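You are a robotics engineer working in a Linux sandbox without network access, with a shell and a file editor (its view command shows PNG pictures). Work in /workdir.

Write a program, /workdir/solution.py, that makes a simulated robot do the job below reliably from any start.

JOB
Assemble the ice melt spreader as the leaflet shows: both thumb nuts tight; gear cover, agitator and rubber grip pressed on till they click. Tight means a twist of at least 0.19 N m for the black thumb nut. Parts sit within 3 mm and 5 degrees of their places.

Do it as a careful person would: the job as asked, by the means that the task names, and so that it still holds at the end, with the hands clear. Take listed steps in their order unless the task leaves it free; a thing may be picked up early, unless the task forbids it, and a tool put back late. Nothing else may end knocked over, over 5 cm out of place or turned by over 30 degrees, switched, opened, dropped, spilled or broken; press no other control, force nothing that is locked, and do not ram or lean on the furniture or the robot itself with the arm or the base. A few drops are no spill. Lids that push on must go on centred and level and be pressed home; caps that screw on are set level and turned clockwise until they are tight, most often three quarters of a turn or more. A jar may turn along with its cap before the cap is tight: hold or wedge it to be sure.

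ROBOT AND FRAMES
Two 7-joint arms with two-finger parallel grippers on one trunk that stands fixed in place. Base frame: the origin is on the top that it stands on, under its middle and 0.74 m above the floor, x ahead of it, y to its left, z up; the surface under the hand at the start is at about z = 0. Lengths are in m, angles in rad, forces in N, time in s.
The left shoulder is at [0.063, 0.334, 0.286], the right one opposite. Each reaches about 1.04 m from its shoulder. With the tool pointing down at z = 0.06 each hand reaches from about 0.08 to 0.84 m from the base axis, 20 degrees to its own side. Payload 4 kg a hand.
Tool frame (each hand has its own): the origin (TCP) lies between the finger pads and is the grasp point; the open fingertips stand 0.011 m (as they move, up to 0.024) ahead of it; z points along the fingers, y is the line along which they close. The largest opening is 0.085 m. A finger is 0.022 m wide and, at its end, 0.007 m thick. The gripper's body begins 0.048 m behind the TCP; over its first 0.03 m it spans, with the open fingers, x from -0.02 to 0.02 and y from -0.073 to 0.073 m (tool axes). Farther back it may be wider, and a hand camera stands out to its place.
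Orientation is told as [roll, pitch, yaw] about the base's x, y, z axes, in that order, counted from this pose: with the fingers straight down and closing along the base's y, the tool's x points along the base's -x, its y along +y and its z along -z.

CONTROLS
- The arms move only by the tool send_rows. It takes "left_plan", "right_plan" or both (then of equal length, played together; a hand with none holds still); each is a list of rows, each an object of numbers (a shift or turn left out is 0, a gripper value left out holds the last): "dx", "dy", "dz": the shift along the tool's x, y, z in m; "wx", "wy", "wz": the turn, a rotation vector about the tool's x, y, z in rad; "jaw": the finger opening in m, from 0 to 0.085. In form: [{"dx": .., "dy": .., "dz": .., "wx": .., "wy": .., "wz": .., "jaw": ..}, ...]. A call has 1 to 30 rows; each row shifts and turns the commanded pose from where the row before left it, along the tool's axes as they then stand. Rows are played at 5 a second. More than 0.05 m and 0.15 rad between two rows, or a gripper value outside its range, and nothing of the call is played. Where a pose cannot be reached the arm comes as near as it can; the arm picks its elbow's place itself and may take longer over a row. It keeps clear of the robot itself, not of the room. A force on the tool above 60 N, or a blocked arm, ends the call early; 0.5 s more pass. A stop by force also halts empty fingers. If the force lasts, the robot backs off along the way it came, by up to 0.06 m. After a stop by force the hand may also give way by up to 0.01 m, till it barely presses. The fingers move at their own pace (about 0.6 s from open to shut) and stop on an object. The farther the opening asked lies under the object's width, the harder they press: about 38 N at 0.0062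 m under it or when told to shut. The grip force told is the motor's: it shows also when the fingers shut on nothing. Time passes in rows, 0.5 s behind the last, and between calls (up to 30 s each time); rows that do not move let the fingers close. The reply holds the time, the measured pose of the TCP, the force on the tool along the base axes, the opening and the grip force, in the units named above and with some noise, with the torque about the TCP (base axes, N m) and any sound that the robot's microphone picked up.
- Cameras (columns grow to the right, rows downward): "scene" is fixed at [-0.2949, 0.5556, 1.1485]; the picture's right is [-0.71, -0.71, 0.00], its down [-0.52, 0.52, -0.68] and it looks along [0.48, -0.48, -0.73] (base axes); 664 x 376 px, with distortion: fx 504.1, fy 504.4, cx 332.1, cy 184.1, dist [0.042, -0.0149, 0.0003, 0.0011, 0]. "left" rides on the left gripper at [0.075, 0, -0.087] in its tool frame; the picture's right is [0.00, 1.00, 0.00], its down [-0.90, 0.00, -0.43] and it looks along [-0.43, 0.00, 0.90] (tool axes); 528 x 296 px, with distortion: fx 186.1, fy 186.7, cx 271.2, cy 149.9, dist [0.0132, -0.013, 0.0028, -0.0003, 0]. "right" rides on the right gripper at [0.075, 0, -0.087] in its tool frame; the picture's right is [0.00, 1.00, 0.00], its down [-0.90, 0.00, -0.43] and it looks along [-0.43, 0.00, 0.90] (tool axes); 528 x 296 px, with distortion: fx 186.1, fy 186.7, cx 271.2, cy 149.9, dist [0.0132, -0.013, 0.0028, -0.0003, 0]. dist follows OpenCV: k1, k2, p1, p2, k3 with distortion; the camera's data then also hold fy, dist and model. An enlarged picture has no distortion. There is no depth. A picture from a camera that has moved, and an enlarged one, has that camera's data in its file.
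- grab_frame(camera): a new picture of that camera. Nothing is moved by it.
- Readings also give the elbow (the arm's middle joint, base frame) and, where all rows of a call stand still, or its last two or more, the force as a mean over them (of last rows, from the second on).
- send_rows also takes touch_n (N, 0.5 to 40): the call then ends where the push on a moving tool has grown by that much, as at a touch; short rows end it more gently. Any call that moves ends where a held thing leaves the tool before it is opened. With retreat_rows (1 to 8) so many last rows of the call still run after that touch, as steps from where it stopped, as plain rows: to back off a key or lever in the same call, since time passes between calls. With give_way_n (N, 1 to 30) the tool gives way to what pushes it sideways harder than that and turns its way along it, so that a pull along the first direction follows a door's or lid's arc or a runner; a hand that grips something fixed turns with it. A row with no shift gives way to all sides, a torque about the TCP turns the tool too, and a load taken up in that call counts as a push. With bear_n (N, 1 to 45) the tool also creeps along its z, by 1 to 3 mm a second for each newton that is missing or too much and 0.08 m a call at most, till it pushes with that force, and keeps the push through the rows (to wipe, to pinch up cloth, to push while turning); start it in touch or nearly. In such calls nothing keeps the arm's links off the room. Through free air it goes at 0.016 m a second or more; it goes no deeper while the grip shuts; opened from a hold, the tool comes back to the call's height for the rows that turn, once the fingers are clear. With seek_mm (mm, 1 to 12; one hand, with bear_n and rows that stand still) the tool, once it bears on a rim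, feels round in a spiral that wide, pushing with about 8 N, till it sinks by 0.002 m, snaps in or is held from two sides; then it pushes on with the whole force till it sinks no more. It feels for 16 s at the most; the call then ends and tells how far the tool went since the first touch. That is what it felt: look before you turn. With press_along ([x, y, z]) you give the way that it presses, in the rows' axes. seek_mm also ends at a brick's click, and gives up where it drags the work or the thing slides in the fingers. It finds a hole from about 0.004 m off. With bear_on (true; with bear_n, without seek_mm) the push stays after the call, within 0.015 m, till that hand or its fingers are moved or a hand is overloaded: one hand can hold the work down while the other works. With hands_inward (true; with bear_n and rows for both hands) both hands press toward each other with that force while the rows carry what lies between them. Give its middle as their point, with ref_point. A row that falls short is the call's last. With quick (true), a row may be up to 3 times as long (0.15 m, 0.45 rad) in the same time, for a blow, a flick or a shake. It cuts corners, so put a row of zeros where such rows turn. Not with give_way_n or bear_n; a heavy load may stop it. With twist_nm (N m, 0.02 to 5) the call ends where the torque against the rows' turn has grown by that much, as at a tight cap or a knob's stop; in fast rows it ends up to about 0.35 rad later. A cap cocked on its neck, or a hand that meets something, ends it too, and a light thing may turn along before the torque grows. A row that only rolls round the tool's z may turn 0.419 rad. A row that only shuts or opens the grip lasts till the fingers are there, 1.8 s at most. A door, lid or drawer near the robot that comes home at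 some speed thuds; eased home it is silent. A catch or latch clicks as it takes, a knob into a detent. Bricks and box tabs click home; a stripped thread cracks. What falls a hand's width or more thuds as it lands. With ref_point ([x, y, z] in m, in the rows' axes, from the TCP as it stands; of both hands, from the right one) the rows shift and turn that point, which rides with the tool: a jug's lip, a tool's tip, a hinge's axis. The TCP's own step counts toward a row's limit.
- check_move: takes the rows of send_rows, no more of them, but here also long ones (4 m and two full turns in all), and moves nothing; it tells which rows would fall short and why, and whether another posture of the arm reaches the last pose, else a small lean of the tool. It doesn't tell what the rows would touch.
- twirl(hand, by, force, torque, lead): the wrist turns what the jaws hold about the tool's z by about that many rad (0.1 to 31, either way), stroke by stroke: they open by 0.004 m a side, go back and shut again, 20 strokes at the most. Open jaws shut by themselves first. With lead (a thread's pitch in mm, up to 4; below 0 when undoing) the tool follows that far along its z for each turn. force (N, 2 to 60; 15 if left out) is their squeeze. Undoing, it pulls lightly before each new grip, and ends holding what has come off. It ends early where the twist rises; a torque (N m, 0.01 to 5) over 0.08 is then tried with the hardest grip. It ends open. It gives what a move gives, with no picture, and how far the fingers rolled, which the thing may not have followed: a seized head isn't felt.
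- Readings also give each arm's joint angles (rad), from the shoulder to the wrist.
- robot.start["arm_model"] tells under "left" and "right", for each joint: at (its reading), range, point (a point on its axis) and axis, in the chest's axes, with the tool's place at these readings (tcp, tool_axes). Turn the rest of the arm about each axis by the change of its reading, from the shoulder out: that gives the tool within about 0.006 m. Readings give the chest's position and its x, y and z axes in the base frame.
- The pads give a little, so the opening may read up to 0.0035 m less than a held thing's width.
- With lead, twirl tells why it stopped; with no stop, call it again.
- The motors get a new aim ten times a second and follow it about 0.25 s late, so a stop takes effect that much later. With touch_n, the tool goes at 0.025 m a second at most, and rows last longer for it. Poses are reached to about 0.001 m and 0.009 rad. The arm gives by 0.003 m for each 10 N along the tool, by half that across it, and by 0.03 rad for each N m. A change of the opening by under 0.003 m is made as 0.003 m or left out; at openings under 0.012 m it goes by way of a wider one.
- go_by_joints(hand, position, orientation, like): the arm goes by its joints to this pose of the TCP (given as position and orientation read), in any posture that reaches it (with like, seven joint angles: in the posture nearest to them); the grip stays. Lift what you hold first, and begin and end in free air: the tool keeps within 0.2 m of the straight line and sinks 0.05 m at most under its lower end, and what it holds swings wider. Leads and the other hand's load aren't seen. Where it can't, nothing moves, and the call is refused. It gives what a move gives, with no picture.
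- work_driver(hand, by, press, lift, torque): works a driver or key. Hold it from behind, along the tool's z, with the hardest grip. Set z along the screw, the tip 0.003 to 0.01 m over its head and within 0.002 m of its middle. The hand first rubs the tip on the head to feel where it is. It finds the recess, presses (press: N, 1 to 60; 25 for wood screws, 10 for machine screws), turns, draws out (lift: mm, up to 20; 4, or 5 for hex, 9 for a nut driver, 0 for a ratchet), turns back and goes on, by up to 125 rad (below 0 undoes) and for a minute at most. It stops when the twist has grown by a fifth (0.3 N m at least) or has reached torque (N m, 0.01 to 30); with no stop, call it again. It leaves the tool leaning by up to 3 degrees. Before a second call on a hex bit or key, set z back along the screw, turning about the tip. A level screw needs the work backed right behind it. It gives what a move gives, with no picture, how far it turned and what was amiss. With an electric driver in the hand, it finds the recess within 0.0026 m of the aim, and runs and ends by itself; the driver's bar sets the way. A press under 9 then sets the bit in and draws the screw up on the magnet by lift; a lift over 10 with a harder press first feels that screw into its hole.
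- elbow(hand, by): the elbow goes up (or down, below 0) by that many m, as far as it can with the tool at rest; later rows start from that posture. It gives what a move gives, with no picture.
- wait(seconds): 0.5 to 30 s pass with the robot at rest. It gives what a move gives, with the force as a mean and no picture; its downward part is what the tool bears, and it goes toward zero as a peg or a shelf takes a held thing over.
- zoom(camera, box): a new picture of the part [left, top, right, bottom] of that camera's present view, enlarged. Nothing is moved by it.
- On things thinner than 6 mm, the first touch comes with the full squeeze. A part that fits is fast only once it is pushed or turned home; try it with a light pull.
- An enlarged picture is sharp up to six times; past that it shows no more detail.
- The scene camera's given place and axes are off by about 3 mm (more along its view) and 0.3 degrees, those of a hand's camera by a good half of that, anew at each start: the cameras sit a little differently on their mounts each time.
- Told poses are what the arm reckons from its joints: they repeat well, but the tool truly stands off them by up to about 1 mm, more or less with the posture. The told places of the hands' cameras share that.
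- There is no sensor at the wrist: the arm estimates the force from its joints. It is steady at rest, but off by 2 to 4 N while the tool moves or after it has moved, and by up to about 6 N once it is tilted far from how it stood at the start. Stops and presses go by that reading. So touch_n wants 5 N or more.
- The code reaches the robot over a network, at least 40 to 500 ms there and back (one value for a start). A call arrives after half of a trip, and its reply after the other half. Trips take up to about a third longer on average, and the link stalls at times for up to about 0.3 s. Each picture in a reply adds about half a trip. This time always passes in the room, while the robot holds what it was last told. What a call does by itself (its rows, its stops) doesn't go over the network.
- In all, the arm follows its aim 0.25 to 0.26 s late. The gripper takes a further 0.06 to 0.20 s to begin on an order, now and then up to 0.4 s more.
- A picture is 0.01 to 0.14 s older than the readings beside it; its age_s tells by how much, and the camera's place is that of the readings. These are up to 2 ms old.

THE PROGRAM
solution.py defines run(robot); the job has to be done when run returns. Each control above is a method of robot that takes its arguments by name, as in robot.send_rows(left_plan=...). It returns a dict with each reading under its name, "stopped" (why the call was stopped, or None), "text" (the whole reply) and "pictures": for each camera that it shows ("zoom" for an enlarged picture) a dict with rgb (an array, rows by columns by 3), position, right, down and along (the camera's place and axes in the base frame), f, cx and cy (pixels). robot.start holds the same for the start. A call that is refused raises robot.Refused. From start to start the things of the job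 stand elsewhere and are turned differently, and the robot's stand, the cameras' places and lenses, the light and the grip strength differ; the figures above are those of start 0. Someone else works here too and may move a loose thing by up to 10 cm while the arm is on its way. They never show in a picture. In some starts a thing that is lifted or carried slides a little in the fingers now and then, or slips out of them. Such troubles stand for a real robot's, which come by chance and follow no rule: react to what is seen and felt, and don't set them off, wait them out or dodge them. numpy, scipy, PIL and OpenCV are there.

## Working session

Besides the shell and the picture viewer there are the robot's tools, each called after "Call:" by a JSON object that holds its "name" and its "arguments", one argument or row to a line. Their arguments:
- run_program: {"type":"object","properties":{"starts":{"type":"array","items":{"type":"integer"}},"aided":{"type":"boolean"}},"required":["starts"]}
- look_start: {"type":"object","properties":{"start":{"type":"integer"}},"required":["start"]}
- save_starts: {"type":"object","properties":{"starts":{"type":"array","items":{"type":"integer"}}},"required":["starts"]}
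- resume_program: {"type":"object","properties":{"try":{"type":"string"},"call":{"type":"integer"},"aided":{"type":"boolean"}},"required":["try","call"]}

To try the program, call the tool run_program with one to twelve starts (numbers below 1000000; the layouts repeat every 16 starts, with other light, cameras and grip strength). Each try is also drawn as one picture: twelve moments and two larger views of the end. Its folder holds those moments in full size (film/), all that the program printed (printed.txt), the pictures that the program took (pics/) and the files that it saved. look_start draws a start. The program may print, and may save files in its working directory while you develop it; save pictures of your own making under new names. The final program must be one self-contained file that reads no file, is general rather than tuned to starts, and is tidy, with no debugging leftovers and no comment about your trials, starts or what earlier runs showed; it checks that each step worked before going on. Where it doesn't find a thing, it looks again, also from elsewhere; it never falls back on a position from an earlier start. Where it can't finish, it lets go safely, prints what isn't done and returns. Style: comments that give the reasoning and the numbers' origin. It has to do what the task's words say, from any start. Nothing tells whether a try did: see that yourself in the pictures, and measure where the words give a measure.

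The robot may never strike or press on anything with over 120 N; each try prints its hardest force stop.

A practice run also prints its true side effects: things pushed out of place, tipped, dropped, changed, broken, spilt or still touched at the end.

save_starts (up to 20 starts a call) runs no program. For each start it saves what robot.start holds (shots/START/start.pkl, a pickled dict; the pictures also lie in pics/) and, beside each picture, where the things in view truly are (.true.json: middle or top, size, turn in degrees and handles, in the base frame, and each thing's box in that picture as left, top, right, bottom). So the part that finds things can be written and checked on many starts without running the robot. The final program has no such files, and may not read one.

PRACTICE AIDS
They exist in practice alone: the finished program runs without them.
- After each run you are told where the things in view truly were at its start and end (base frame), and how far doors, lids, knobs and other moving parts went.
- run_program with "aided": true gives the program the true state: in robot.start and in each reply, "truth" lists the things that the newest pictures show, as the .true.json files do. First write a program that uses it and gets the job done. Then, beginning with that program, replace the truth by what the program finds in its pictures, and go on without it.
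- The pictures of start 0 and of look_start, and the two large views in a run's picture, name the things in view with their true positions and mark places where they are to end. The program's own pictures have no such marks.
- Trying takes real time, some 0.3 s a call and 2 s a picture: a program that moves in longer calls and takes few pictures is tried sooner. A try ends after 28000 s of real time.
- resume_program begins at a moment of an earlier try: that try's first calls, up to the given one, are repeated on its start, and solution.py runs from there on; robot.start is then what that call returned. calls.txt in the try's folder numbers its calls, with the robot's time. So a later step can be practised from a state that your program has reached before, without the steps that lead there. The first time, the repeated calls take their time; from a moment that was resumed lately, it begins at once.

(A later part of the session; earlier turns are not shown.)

```bash
cd /workdir && cat src/b_parts.py src/d_arm.py
```

```text
# ---------------------------------------------------------------- the parts
# Sizes in millimetres, measured on the parts. The body's origin is on the table under the spindle's
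# bushing; its x axis points to the crank. A part that stands has its origin at its foot.

POSTS = [(-52, -40), (-52, 40), (52, -40), (52, 40)]
STUDS = [(-52, -40), (52, 40)]
GRIP_POST = (-104, 0)


def body_shape():
    s = Shape(2.5).box(-63, 71, -49, 49, 1, 21).box(-123, -63, -18, 18, 1, 21)
    for at in POSTS:
        s.tube(5.8, 50, 110, at).tube(6.5, 21, 50, at, wall=False).ring(5.8, 110, at)
        if at in STUDS:
            s.tube(4, 110, 121, at).ring(4, 120.8, at).ring(3.1, 122, at)
        else:
            s.tube(3.8, 110, 116.5, at).ring(3.8, 116.4, at)
    s.tube(8.8, 30, 109, GRIP_POST).ring(7, 111.3, GRIP_POST)
    # The gearbox's walls and the fork, each with a notch for the crank's axle.
    for y in (-1, 1):
        s.box(-26, 40, 27 * y, 31 * y, 21, 56).box(35.5, 40, 4.5 * y, 31 * y, 21, 56)
        s.box(65.3, 70.4, 4.5 * y, 10 * y, 21, 56).loop(65.3, 70.4, 4.6 * y, 10 * y, 56)
        s.line((35.4, 7 * y, 55.8), (35.4, 26 * y, 55.8)).line((39.8, 7 * y, 55.8), (39.8, 30 * y, 55.8))
        s.line((-22, 27 * y, 55.8), (35, 27 * y, 55.8)).line((-26, 31 * y, 55.4), (39, 31 * y, 55.4))
    s.box(-26, -22.5, -31, 31, 21, 56).box(35.5, 40, -5, 5, 21, 46).box(65.3, 70.4, -5, 5, 21, 46)
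    s.line((-22.5, -26, 55.8), (-22.5, 26, 55.8)).line((-26.2, -30, 55.8), (-26.2, 30, 55.8))
    return s.tube(7.8, 21, 35, hole=4.6, wall=False).ring(7.8, 35).ring(5.3, 35)


def spindle_shape(teeth=True):
    s = Shape(2.0).tube(3.95, 19, 114).tube(3.95, 0, 10).tube(10, 10, 19, wall=False).ring(3.9, 19.2)
    s.tube(3.95, 114, 117, top=2.8, wall=False).ring(4, 114).ring(2.8, 117)
    s.spacing = 0.8
    for a in np.arange(12) * np.pi / 6 if teeth else []:
        corners = apply(turn(z=a), [(9.9, -1.6, 19), (12.6, -0.75, 19), (12.6, 0.75, 19), (9.9, 1.6, 19)])
        for start, end in zip(corners, corners[1:]):
            s.line(start, end)
    return s


def crank_shape():
    """z runs along the axle from the gear's outer face, x along the arm to the knob."""
    s = Shape(1.5).tube(19, 0, 5.5, wall=False).tube(4, 5.5, 62)
    s.tube(6.9, 14, 19).ring(6.9, 14).ring(6.9, 19).tube(6.9, 26, 47).ring(6.7, 26).ring(6.7, 46.8)
    s.box(-5.5, 41, -5.4, 5.4, 62, 66).line((-5.5, -4, 63), (-5.5, 4, 63))
    for y, z in itertools.product((-5.3, 5.3), (62.4, 65.6)):
        s.line((-4, y, z), (28, y, z))
    return s.tube(7.6, 69, 88, (36, 0)).tube(7.6, 88, 91, (36, 0), top=5.6).ring(5.6, 91, (36, 0))


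def cover_shape():
    """Its origin lies under the boss; the slot for the crank's axle is on +x."""
    s = Shape(2.0).box(-29, 43.4, -34, 34, 24, 26).loop(-29, 43.4, -34, 34, 25.8, 2).loop(-29, 43.4, -34, 34, 0, 2)
    s.box(-29, -27, -34, 34, 0, 26).box(41.4, 43.4, -34, 34, 0, 26)
    s.box(-29, 43.4, 32, 34, 0, 26).box(-29, 43.4, -34, -32, 0, 26)
    for x, y in itertools.product((-28.8, 43.2), (-33.8, 33.8)):
        s.line((x, y, 1), (x, y, 25))
    return s.tube(10.9, 26, 36, hole=4.5).ring(10.8, 35.8).ring(4.8, 35.8)


def spinner_shape():
    s = Shape(2.0).tube(44, 0, 2.5, wall=False).ring(44, 2.3)
    s.tube(10, 2.5, 22, hole=4.3).ring(9.9, 21.8).ring(4.3, 22)
    s.box(-43.5, 43.5, -1, 1, 2, 10.5).box(-1, 1, -43.5, 43.5, 2, 10.5)
    for a, b in itertools.product((-1, 1), (-1, 1)):
        s.line((12 * a, b, 10.5), (43 * a, b, 10.5)).line((b, 12 * a, 10.5), (b, 43 * a, 10.5))
    return s


def deck_shape():
    s = Shape(2.5).box(-62, 62, -50, 50, 0, 4).loop(-62, 62, -50, 50, 3.8, 8)
    s.tube(28.5, 4, 17, hole=26).ring(28.6, 16.8).ring(26, 16.8).ring(4.8, 4.2)
    for at in POSTS:
        s.ring(4.55, 4.2, at)
    return s


def nut_shape():
    return Shape(1.0).tube(12.4, 0, 15, hole=4).ring(12.4, 14.8).ring(4.3, 15).ring(12.1, 0)


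def flow_disc_shape():
    s = Shape(1.5).tube(25, 0, 3, wall=False).ring(25.1, 2.8).ring(4.85, 3, (0, 17)).ring(4.85, 3, (0, -17))
    return s.tube(8.3, 3, 19, hole=4.3).ring(8.3, 18.8).ring(4.5, 19)


def agitator_shape():
    s = Shape(1.0).tube(8.4, 0, 18).ring(8.1, 17.7).ring(8.4, 0.3).box(-22, 22, -1.5, 1.5, 0.5, 7.2)
    for a, y, z in itertools.product((-1, 1), (-1.5, 1.5), (0.8, 7.1)):
        s.line((10 * a, y, z), (21.5 * a, y, z))
    return s


def grip_shape():
    """Its origin is the middle of the open end."""
    s = Shape(2.0).tube(14.7, 0, 86.2, hole=10).tube(14.3, 86.2, 89.5, top=11.6)
    return s.ring(14.4, 0).ring(10, 0).ring(14.3, 86.2).ring(11.6, 89.4)


def hopper_shape():
    s = Shape(3.0).tube(32, 0, 14, hole=29.3).tube(32, 14, 54.5, hole=29.3, top=62).tube(62, 54.5, 80, hole=59)
    return s.ring(61.9, 79.9).ring(58.9, 80).ring(58.6, 58.2).ring(53.8, 58).ring(32.1, 0).ring(29.4, 0)


def sieve_shape():
    s = Shape(3.0).tube(58, 0, 3, hole=53, wall=False).tube(8, 4, 24).ring(7.8, 23.8)
    for r in (58.1, 52.7, 42.9, 40.9, 31.9, 30, 20.8):
        s.ring(r, 3.6)
    for a, side in itertools.product(np.arange(12) * np.pi / 6, (-1, 1)):
        s.line(*apply(turn(z=a), [(22, side, 3.6), (52, side, 3.6)]))
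    return s


def holder_shape():
    s = Shape(2.0).box(-28, 28, -28, 28, 0, 15).loop(-27.8, 27.8, -27.8, 27.8, 14.8, 2).loop(-28, 28, -28, 28, 0, 2)
    for x, y in itertools.product((-27.8, 27.8), repeat=2):
        s.line((x, y, 1), (x, y, 14))
    return s


def rest_shape():
    """The crank's axle lies along x in the notches of the two uprights."""
    s = Shape(2.0).box(-27, 27, -26, 26, 0, 4).loop(-27, 27, -26, 26, 4, 1)
    for x, y in itertools.product((-9, 21.3), (-1, 1)):
        s.box(x - 2.3, x + 2.3, 5 * y, 16 * y, 4, 54).box(x - 2.3, x + 2.3, 0, 5 * y, 4, 46)
        s.loop(x - 2.3, x + 2.3, 5.5 * y, 16 * y, 54).line((x - 2.3, 16 * y, 6), (x - 2.3, 16 * y, 53))
        s.line((x + 2.3, 16 * y, 6), (x + 2.3, 16 * y, 53))
    return s


def leaflet_shape():
    """The leaflet's board leans back along +x; it is filled with steps that stay just behind its face."""
    s = Shape(12.0).line((-95, -210, 3), (-95, 210, 3)).line((48, -210, 264), (48, 210, 264))
    for x in np.arange(-92, 50, 10):
        s.box(x, 97, -208, 208, 0, (x + 95) * 1.8)
    return s.line((-95, -210, 3), (48, -210, 264)).line((-95, 210, 3), (48, 210, 264))


def trunk_shape():
    """The robot's middle post, in the base frame: a foot, a plate and a pole that leans backward."""
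    s = Shape().tube(54, 0, 60).box(-110, 55, -26, 26, 60, 112)
    for z in range(100, 900, 50):
        s.tube(28, z, z + 50, (-20 - 0.25 * (z - 75), 0))
    return s


# ---------------------------------------------------------------- the robot's own geometry

DOWN = pose(np.diag([-1.0, 1.0, -1.0]))     # the tool's axes at orientation [0, 0, 0]
WIDE = 0.085


def fingertip(jaw):
    """How far the fingertips stand ahead of the TCP: they swing on links of 57.5 mm."""
    return (np.sqrt(57.5 ** 2 - (min(jaw, WIDE) / MM / 2 - 5.5) ** 2) - 33.0) * MM


def finger_screen(jaw):
    """What the hand hides from its own camera."""
    half, tip = jaw / MM / 2, fingertip(jaw) / MM
    s = Shape().box(-20, 20, -75, 75, -100, -45)
    for side in (-1, 1):
        s.box(-11, 11, side * half, side * (half + 8), tip - 38, tip)
        s.box(-12, 12, side * half, side * (half + 13), tip - 38, tip - 18)
        s.box(-15, 15, side * (half + 1), side * (half + 30), tip - 60, tip - 36)
        s.box(-20, 20, side * min(half, 8), side * 70, -60, tip - 44)
    return s


def pad_shape(jaw):
    """The crisp edges of the two finger pads, by which a hand's camera finds its own mounting."""
    half, tip = jaw / MM / 2, fingertip(jaw) / MM
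    s = Shape(1.0)
    for side in (-1, 1):
        s.line((-8, side * (half + 0.1), tip), (8, side * (half + 0.1), tip))
        s.line((-10.85, side * half, tip - 4), (-10.85, side * half, tip - 22))
        for out in (1.6, 6.65):
            s.line((11, side * (half + out), tip - 5), (11, side * (half + out), tip - 36))
        for back in (3.7, 37.5):
            s.line((11, side * (half + 2.3), tip - back), (11, side * (half + 6.3), tip - back))
    return s


@functools.lru_cache(maxsize=None)
def hand_balls(jaw):
    """Balls (x, y, z, radius in the tool frame) that fill the gripper with its cameras."""
    half, tip = jaw / MM / 2, fingertip(jaw) / MM
    balls = [(0, 0, z, 40) for z in (-112, -135, -160)]
    balls += [(0, y, z, 19) for y in (-26, 0, 26) for z in (-66, -88)]
    balls += [(-42, y, z, 16) for y in (-9, 9) for z in (-90, -108)]
    balls += [(83, y, -96, 20) for y in (-8, 8)] + [(55, 0, -112, 14)]
    balls += [(68, y, -147, 17) for y in (-32, -11, 11, 32)]
    for side in (-1, 1):
        balls += [(x, side * (half + 4), tip - back, 4) for x in (-7, 0, 7) for back in (4, 11, 18, 26)]
        knuckle, crook = np.array([half + 24, tip - 50]), np.array([56 + half / 5, -62 - half / 2])
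        chain = [(half + 9, tip - 34), (half + 14, tip - 43)]
        chain += [knuckle + share * (crook - knuckle) for share in (0, 0.33, 0.67, 1)]
        balls += [(x, side * y, z, 9) for x in (-6, 6) for y, z in chain]
        balls += [(x, side * (half + 8), tip - 47, 7) for x in (-13, 13)]
    return np.array(balls) * MM


class Kinematics:
    """One arm's joints, from the model in the robot's first reply."""

    def __init__(self, model, chest):
        self.limits = np.array(model['range'], float)
        self.points = apply(chest, model['point'])
        self.axes = unit(np.array(model['axis'], float)) @ chest[:3, :3].T
        axes = Rotation.from_matrix(np.array(model['tool_axes'], float).T).as_matrix()
        self.tool = chest @ pose(axes, model['tcp'])
        # Turning every joint back by its reading gives the arm at zero: straight up.
        self.tool, self.points, self.axes = self.forward(-np.array(model['at'], float))
        self.shoulder = np.r_[self.points[0, :2], self.points[1, 2]]
        self.upper, self.fore = np.diff(self.points[1::2, 2])
        self.hand = self.tool[2, 3] - self.points[5, 2]
        self.signs = np.sign(self.axes[:, 1] + self.axes[:, 2])

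    def forward(self, q):
        """The tool's pose, and a point and the direction of each joint's axis."""
        R, t = np.eye(3), np.zeros(3)
        points, axes = np.empty((7, 3)), np.empty((7, 3))
        for i in range(7):
            points[i], axes[i] = R @ self.points[i] + t, R @ self.axes[i]
            R = R @ cv2.Rodrigues(self.axes[i] * q[i])[0]
            t = points[i] - R @ self.points[i]
        return pose(R, t) @ self.tool, points, axes

    def solve(self, T, margin=0.1):
        """The elbow-up posture (joint 3 at zero) that puts the tool at T, or None."""
        wrist = T[:3, 3] - self.hand * T[:3, 2] - self.shoulder
        span = norm(wrist)
        bend = (span ** 2 - self.upper ** 2 - self.fore ** 2) / (2 * self.upper * self.fore)
        if not -0.9 < bend < 0.985:
            return None
        bend = np.arccos(bend)
        azimuth = np.arctan2(wrist[1], wrist[0])
        rise = np.arccos(wrist[2] / span) - np.arctan2(self.fore * np.sin(bend), self.upper + self.fore * np.cos(bend))
        rest = (inv(turn(z=azimuth) @ turn(y=rise + bend)) @ T @ inv(self.tool))[:3, :3]
        roll, flex = np.arctan2(rest[1, 2], rest[0, 2]), np.arccos(np.clip(rest[2, 2], -1, 1))
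        q = np.array([azimuth, rise, 0, bend, roll, flex, np.arctan2(rest[2, 1], -rest[2, 0])]) * self.signs
        # The links are set off sideways by a few millimetres, which Newton steps take up.
        for _ in range(3):
            now, points, axes = self.forward(q)
            error = np.r_[T[:3, 3] - now[:3, 3], cv2.Rodrigues(T[:3, :3] @ now[:3, :3].T)[0].ravel()]
            J = np.c_[np.cross(axes, now[:3, 3] - points), axes].T * [1, 1, 0, 1, 1, 1, 1]
            q = q + np.linalg.solve(J.T @ J + 1e-5 * np.eye(7), J.T @ error)
        q = wrap(q)
        # The elbow's bend does not depend on where the robot puts the elbow, so it needs less margin.
        margin = margin * np.array([1, 1, 1, 0.3, 1, 1, 1])
        within = np.all((q > self.limits[:, 0] + margin) & (q < self.limits[:, 1] - margin))
        # A wrist that is nearly straight would have to spin to follow small moves.
        return q if within and abs(q[5]) > 0.3 and norm(error) < 0.005 else None

    def link_balls(self, q):
        """The tool's pose, and balls that fill the upper arm, the forearm and the wrist."""
        tool, points, _ = self.forward(q)
        flange = apply(tool, (0, 0, -0.17))
        links = ((points[1], points[3], 9, 0.055), (points[3], points[5], 7, 0.05), (points[5], flange, 4, 0.045))
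        return tool, np.vstack([np.c_[np.linspace(a, b, count), np.full(count, r)] for a, b, count, r in links])
```

```bash
cd /workdir && cat src/e_motion.py
```

```text
# ---------------------------------------------------------------- moving

class Trouble(Exception):
    """A step did not go as it should; it is tried again from what is then seen."""


class Askew(Trouble):
    """The part sits so badly in the fingers that it has to be put down and taken anew."""


class Refusal(Trouble):
    """The robot would not make a move."""


class Thing:
    """Something in the room, with its pose once that is known."""

    def __init__(self, name, shape, margin=2 * MM):
        self.name, self.shape, self.margin = name, shape, margin
        self.pose = None
        self.set_shape(shape)

    def set_shape(self, shape):
        self.shape, self.outline = shape, shape.outline()
        self.middle = (self.outline.min(0) + self.outline.max(0)) / 2
        self.radius = np.linalg.norm(self.outline - self.middle, axis=1).max() + 5 * MM

    def centre(self, T=None):
        return apply(self.pose if T is None else T, self.middle)


class Room:
    """All that the hands must keep off."""

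    def __init__(self):
        self.things = []
        self.wall = None        # a pose on the table's far edge whose x axis points into the wall

    def clearance(self, balls, skip=()):
        """The least free space around these balls, less each obstacle's margin; 0.05 m at most."""
        centres, radii = balls[:, :3], balls[:, 3]
        # Only the fingertips have any business near the table.
        least = min(0.05, np.min(centres[:, 2] - radii - 0.2 * (radii - 4 * MM)))
        if self.wall is not None:
            # A shelf juts out from the wall to 0.11 m before the table's edge, from 0.55 m up.
            # The wall's direction is taken from the leaflet, which stands askew by up to 5 degrees;
            # the 2 cm of free air on all long ways cover part of that doubt.
            local = apply(inv(self.wall), centres)
            ahead = -local[:, 0] - np.maximum(0.08 * np.abs(local[:, 1]) - 0.02, 0)
            shelf = np.hypot(np.maximum(ahead - 0.115, 0), np.maximum(0.54 - centres[:, 2], 0))
            least = min(least, np.min(np.minimum(ahead + 0.01, shelf) - radii))
        for thing in self.things:
            if thing.pose is None or thing in skip:
                continue
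            near = np.linalg.norm(centres - thing.centre(), axis=1) - radii - thing.radius - thing.margin < least
            if near.any():
                gaps = thing.shape.distance(apply(inv(thing.pose), centres[near])) - radii[near]
                least = min(least, gaps.min() - thing.margin)
        return least


def gap(a, b):
    """The least distance between two sets of balls."""
    return float(np.min(cdist(a[:, :3], b[:, :3]) - a[:, 3:] - b[:, 3]))


class Hand:
    """One arm with its gripper and camera."""

    def __init__(self, robot, name, room):
        self.robot, self.name, self.room, self.other = robot, name, room, None
        start = robot.start
        chest = pose(np.array(start['chest axes'], float).T, start['chest position'])
        self.arm = Kinematics(start['arm_model'][name], chest)
        column = Thing(name + ' column', Shape().tube(47, 0, 335), 6 * MM)
        column.pose = shift(*self.arm.shoulder[:2])
        self.column = column
        self.shoulder = np.r_[self.arm.shoulder, 0.06][None]       # a ball that stays even when the arm leans away
        room.things.append(column)
        self.lens = View(start['pictures'][name])
        self.held, self.hold = None, None   # the part in the fingers, and its pose in the tool frame
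        self.grasp, self.first_hold = None, None    # the hold as it was planned, and as it first came out
        self.calibrated, self.refused = False, []   # refused: postures, each with that of the other arm
        self.note(start)
        self.aim, self.jaw, self.settled = self.tool, WIDE, True
        self.mount = inv(self.tool) @ self.lens.pose        # the camera's pose in the tool frame

    # -- readings

    def note(self, reply):
        self.reply = reply
        angles = Rotation.from_euler('xyz', reply[self.name + '_orientation'])
        self.tool = pose(angles.as_matrix(), reply[self.name + '_position']) @ DOWN
        self.q = np.array(reply[self.name + '_joint angles'], float)
        self.width = reply[self.name + '_width']
        self.force, self.twist = np.array(reply[self.name + '_ft_force'], float), reply[self.name + '_torque'][2]
        if self.held:
            self.held.pose = self.tool @ self.hold

    def call(self, control, **arguments):
        try:
            reply = getattr(self.robot, control)(**arguments)
        except self.robot.Refused as refusal:
            raise Refusal(f'the {self.name} arm refused {control}: {refusal}') from None
        # A snap is told once, in whichever reply comes next; a picture's reply has no readings.
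        if self.held and 'snap' in reply.get('heard', ''):
            self.held.clicked = True
        if control not in ('grab_frame', 'zoom'):
            self.note(reply)
            self.other.note(reply)
            self.settled = False
        trace(self, control, arguments, reply)  # DEV
        # The jaws are told to go well under a part's width, and only the part keeps them from it.
        if self.held and self.width < self.jaw + 1.2 * MM:
            part, self.held, self.aim = self.held, None, self.tool
            dropped(self, part, reply)  # DEV
            part.lose(part.lying(part.pose))
            raise Trouble(f'the {part.name} has slipped out')
        return reply

    def settle(self):
        """The arm creeps on by some 0.5 mm after a call has returned."""
        if not self.settled:
            self.call('wait', seconds=0.5)
        self.settled = True

    # -- looking

    def screens(self, tool, jaw, load=None):
        """What hides the room from the hand's camera: the fingers and a load (shape, pose in the tool)."""
        return [(finger_screen(jaw), tool)] + ([(load[0], tool @ load[1])] if load else [])

    def held_shape(self):
        return self.held.squeezed(self.hold[1, :3], self.width)

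    def load(self):
        return (self.held_shape(), self.hold) if self.held else None

    def camera(self, tool, jaw, load=None):
        """The camera as it would be with the tool there."""
        return Camera(tool @ self.mount, self.lens.f, self.lens.centre, self.lens.size,
                      self.screens(tool, jaw, load))

    def look(self, points=None, border=0.0):
        """A new picture: the whole view, or enlarged to hold these points with a border around."""
        self.settle()
        if points is None:
            picture = self.call('grab_frame', camera=self.name)['pictures'][self.name]
        else:
            box = zoom_box(self.camera(self.tool, self.width), points, border)
            picture = self.call('zoom', camera=self.name, box=box)['pictures']['zoom']
        # The camera's told place stands about 1 mm off the tool's, so it is reckoned from the tool.
        view = View(picture, self.tool @ self.mount, self.screens(self.tool, self.width))
        keep(view, picture)  # DEV
        return view

    def calibrate(self):
        """Finds how the camera truly sits on the hand, from the fingers that it sees."""
        pads = pad_shape(self.width)
        views = [self.look(apply(self.tool, (0, side * (self.width / 2 + 3 * MM), -0.008)), 0.018) for side in (-1, 1)]
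        for view in views:
            view.screens = []
        eye = views[0].pose
        guess = sweep(views, pads, [self.tool], grid(8 * MM, 0.7 * MM, np.eye(3)), 0.7 * MM)[0][1]
        T = refine(views, pads, guess, (2 * MM,) * 3 + (0.004,) * 3, eye, reach=1 * MM)
        note('pads', support(views, pads, T)[0], T, self.tool, views, pads, ())  # DEV
        if support(views, pads, T)[0] > 0.8:
            self.mount, self.calibrated = inv(T) @ eye, True

    # -- checking moves beforehand

    def balls(self, q, jaw):
        """The tool's pose and the balls of the arm; the first three lie at its own column."""
        tool, links = self.arm.link_balls(q)
        hand = hand_balls(round(jaw, 3))
        return tool, np.vstack([links, np.c_[apply(tool, hand[:, :3]), hand[:, 3]]])

    def clearance(self, q, jaw, skip=(), load=None, avoid=None):
        """The least free space around the arm, and around a load (thing, pose in the tool), in posture q."""
        tool, balls = self.balls(q, jaw)
        skip = [*skip, self.held]
        least = min(self.room.clearance(balls[9:], skip), self.room.clearance(balls[:9], skip + [self.column]),
                    gap(balls[16:], balls[:7]))
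        if load:
            points = apply(tool @ load[1], load[0].outline)
            points = np.c_[points, np.full(len(points), 4 * MM)]
            least = min(least, self.room.clearance(points, skip + [load[0]]), gap(points, balls[:9]))
            balls = np.vstack([balls, points])
        if avoid is not None:
            least = min(least, gap(balls, avoid) - 0.02)
        return least

    def line_clearance(self, poses, jaw, skip=()):
        """The least free space along straight moves through poses; negative if the arm can't follow."""
        least, last = 1.0, None
        for A, B in zip(poses, poses[1:]):
            count = 2 + int(norm(B[:3, 3] - A[:3, 3]) / 0.025)
            for share in np.linspace(0, 1, count)[(0 if last is None else 1):]:
                # The margin leaves room for the elbow, which wanders a little in straight moves.
                q = self.arm.solve(between(A, B, share), 0.15)
                if q is None or (last is not None and np.abs(q - last).max() > 1.0):
                    return -1.0
                least, last = min(least, self.clearance(q, jaw, skip, avoid=self.other.shoulder)), q
                if least < 0:
                    return least
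        return least

    # -- moves

    def move(self, goal, step=0.03, jaw=None, still=0, **options):
        """Goes straight to goal, in rows of at most step, and stands still for some rows more."""
        start = self.aim
        count = max(1, int(np.ceil(max(norm(goal[:3, 3] - start[:3, 3]) / step, norm(rotvec(inv(start) @ goal)) / 0.1))))
        poses = [between(start, goal, i / count) for i in range(count + 1)]
        rows = [dict(zip(('dx', 'dy', 'dz', 'wx', 'wy', 'wz'), np.r_[D[:3, 3], rotvec(D)].tolist()))
                for D in (inv(A) @ B for A, B in zip(poses, poses[1:]))] + [{'dz': 0.0}] * still
        if jaw is not None:
            rows[0]['jaw'] = self.jaw = float(jaw)
        for first in range(0, len(rows), 30):
            reply = self.call('send_rows', **{self.name + '_plan': rows[first:first + 30]}, **options)
            if reply['stopped']:
                break
        # Rows count from the commanded pose; a stop or a press sets that to where the tool is.
        self.aim = self.tool if reply['stopped'] or 'bear_n' in options else goal
        self.settled = still >= 3 and not reply['stopped']
        return reply

    def reach(self, goal, step=5 * MM, point=(0, 0, 0), within=1.5 * MM):
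        """Goes straight to goal through free air, and corrects until this point of the tool is there."""
        for attempt in range(4):
            if self.move(goal, step, still=3, touch_n=8)['stopped']:
                raise Trouble(f'the {self.name} hand met something: {self.reply["stopped"]}')
            miss = apply(self.tool, point) - apply(goal, point)
            twist = rotvec(self.tool @ inv(goal))
            if norm(miss) > 12 * MM or norm(twist) > 0.1:
                self.aim = self.tool
                raise Trouble(f'the {self.name} arm fell short')
            if norm(miss[:2]) < within and abs(miss[2]) < 1.5 * MM and norm(twist) < 0.012:
                break
            # The arm lands on a grid of about 1 mm and 0.01 rad, so a full correction overshoots.
            if attempt < 3:
                self.aim = pose(turn(*twist * (norm(twist) > 0.009))[:3, :3] @ goal[:3, :3], goal[:3, 3] + 0.7 * miss)

    def jaws(self, opening):
        self.jaw = float(np.clip(opening, 0, WIDE))
        return self.call('send_rows', **{self.name + '_plan': [{'jaw': self.jaw}, {'dz': 0.0}, {'dz': 0.0}]})

    def follow(self, path):
        """Goes by the joints through these postures."""
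        for end in path:
            start = self.q
            # Short legs leave the robot no choice of its own about the way between.
            count = 1 + int(np.abs((end - start) * (1, 1, 1, 0.8, 0.6, 0.6, 0.25)).max() / 0.9)
            for q in np.linspace(start, end, count + 1)[1:]:
                goal = self.arm.forward(q)[0]
                angles = Rotation.from_matrix((goal @ DOWN)[:3, :3]).as_euler('xyz')
                try:
                    reply = self.call('go_by_joints', hand=self.name, position=goal[:3, 3].tolist(),
                                      orientation=angles.tolist(), like=q.tolist())
                except Refusal:
                    self.refused.append((q, self.other.q))
                    raise
                if reply['stopped'] or norm(self.tool[:3, 3] - goal[:3, 3]) > 0.01:
                    self.aim = self.tool
                    raise Trouble(f'the {self.name} arm was stopped on its way: {reply["stopped"]}')
                self.aim = goal

    def rests(self):
        """Postures with the hand high, all round: from leaning right back to hanging 0.4 m out, and
        stretched upward, which gets an arm past the shelf where its shoulder stands close to the wall."""
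        bends = ((-0.85, 1.7, 1.85), (-0.35, 2.1, 1.39), (-0.05, 1.95, 1.24), (0.3, 1.55, 1.29), (-0.55, 0.6, 0.4))
        return [np.array([azimuth, rise, 0, bend, 0, flex, 0]) * self.arm.signs
                for azimuth in np.arange(-165, 166, 15) * DEG for rise, bend, flex in bends]

    def route(self, goal, other):
        """The shortest chain of postures to goal through free air, with the other arm in posture other."""
        avoid = self.other.balls(other, self.other.width)[1]
        refused = [q for q, theirs in self.refused if norm(theirs - other) < 0.3]

        @functools.lru_cache(None)
        def room(q):
            return self.clearance(np.array(q), self.width, load=self.held and (self.held, self.hold), avoid=avoid)

        ends = [(self.arm.forward(q)[0], room(tuple(q))) for q in (self.q, goal)]

        def roomy(q):
            """2 cm of free air; less only close to an end of the way that has less itself."""
            tool = self.arm.forward(q)[0][:3, 3]
            if any(norm(q - bad) < min(0.2, 0.5 * norm(self.q - bad)) for bad in refused):
                return False
            return room(tuple(q)) >= min([0.02] + [left - 2 * MM + 0.15 * norm(tool - T[:3, 3]) for T, left in ends])

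        def free(a, b):
            count = 2 + int(np.abs((b - a) * (0.8, 0.8, 0.5, 0.6, 0.3, 0.3, 0.12)).max() / 0.02)
            return all(roomy(a + (b - a) * i / count) for i in sorted(range(1, count), key=lambda i: -(i & -i)))

        if norm(goal - self.q) < 0.02 or free(self.q, goal):
            return [goal]
        above = [self.arm.solve(shift(z=z) @ T) for T, _ in ends for z in (0.05, 0.11, 0.2)]
        nodes = np.array([self.q, goal] + [q for q in above + self.rests() if q is not None and roomy(q)])
        lengths = 0.3 + np.linalg.norm((nodes[:, None] - nodes) * (1, 1, 1, 1, 0.5, 0.5, 0.15), axis=2)
        lengths[0, 1], good = np.inf, set()
        # Legs are checked only once the shortest chain uses them.
        for _ in range(500):
            before = dijkstra(lengths, indices=0, return_predecessors=True)[1]
            if before[1] < 0:
                break
            chain = [1]
            while chain[0] != 0:
                chain.insert(0, before[chain[0]])
            for leg in zip(chain, chain[1:]):
                if leg not in good and not free(*nodes[list(leg)]):
                    lengths[leg] = lengths[leg[::-1]] = np.inf
                    break
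                good.add(leg)
            else:
                return list(nodes[chain[1:]])
        return None

    def retreats(self, postures):
        """Where this arm may wait while the other one takes these postures, the best place first.
        None stands for where it is."""
        wanted = np.vstack([self.other.balls(q, WIDE)[1][::2] for q in postures])
        present = self.other.balls(self.other.q, WIDE)[1]

        def room(q):
            """The shoulder cannot get out of the way, so the free space counts only farther out."""
            balls = self.balls(q, self.width)[1]
            return min(gap(balls[3:], wanted), 0.06 + 3 * gap(balls[1:3], wanted))

        # Each arm keeps to its own side, where it is seldom in the way.
        spots = [(min(room(q), 0.16) - 0.1 * abs(q[1] + 0.85) - 0.03 * abs(q[0]) - 0.1 * (abs(q[3]) < 1), q)
                 for q in self.rests() if room(q) > 0.05 and self.clearance(q, self.width, avoid=present) > 0.02]
        # Neighbours tend to fail alike, so only places that differ are kept.
        chosen = []
        for _, q in sorted(spots, key=FIRST, reverse=True):
            chosen += [q] * all(norm(q - kept) > 0.7 for kept in chosen)
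        return [None] * (room(self.q) > 0.09) + chosen[:8]

    def travel(self, T, later=()):
        """Goes to the pose T through free air; the other arm makes way for it and for later poses."""
        wanted = [self.arm.solve(pose) for pose in (T, *later)]
        if wanted[0] is None:
            raise Trouble(f'the {self.name} arm cannot reach its goal')
        for drawn_in in (False, True):
            for spot in self.other.retreats([q for q in wanted if q is not None]):
                mine = self.route(wanted[0], self.other.q if spot is None else spot)
                theirs = [] if spot is None or mine is None else self.other.route(spot, self.q)
                if mine is not None and theirs is not None:
                    # The robot has its own idea of a free way; where it refuses one, the next is tried.
                    with contextlib.suppress(Refusal):
                        self.other.follow(theirs)
                        return self.follow(mine)
            # The arms may block each other; then this one draws in first.
            paths = (self.route(spot, self.other.q) for spot in self.retreats([self.other.q]) if spot is not None)
            self.follow([] if drawn_in else next(filter(None, paths), []))
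        stuck(self, wanted)  # DEV
        raise Trouble(f'the {self.name} arm finds no free way')


def strain(hand, q):
    """A cost for postures near the ends of the joints' ranges, or with the arm stretched or folded."""
    free = np.minimum(q - hand.arm.limits[:, 0], hand.arm.limits[:, 1] - q)
    return float(6 * np.sum(np.maximum(0.6 - free, 0) ** 2) + 0.5 * (abs(q[3]) - 1.7) ** 2)


def zoom_box(camera, points, border):
    """The part of the camera's view that holds these points; beyond six times it gains no detail."""
    pixels = camera.project(np.atleast_2d(points))
    low, high = np.clip(pixels.min(0), 0, camera.size), np.clip(pixels.max(0), 0, camera.size)
    span = high - low + 2 * border / camera.pixel(np.mean(np.atleast_2d(points), axis=0))
    half = camera.size / 2 * np.clip((span / camera.size).max(), 1 / 6, 0.98)
    middle = np.clip((low + high) / 2, half, camera.size - half)
    return np.r_[middle - half, middle + half].tolist()
```

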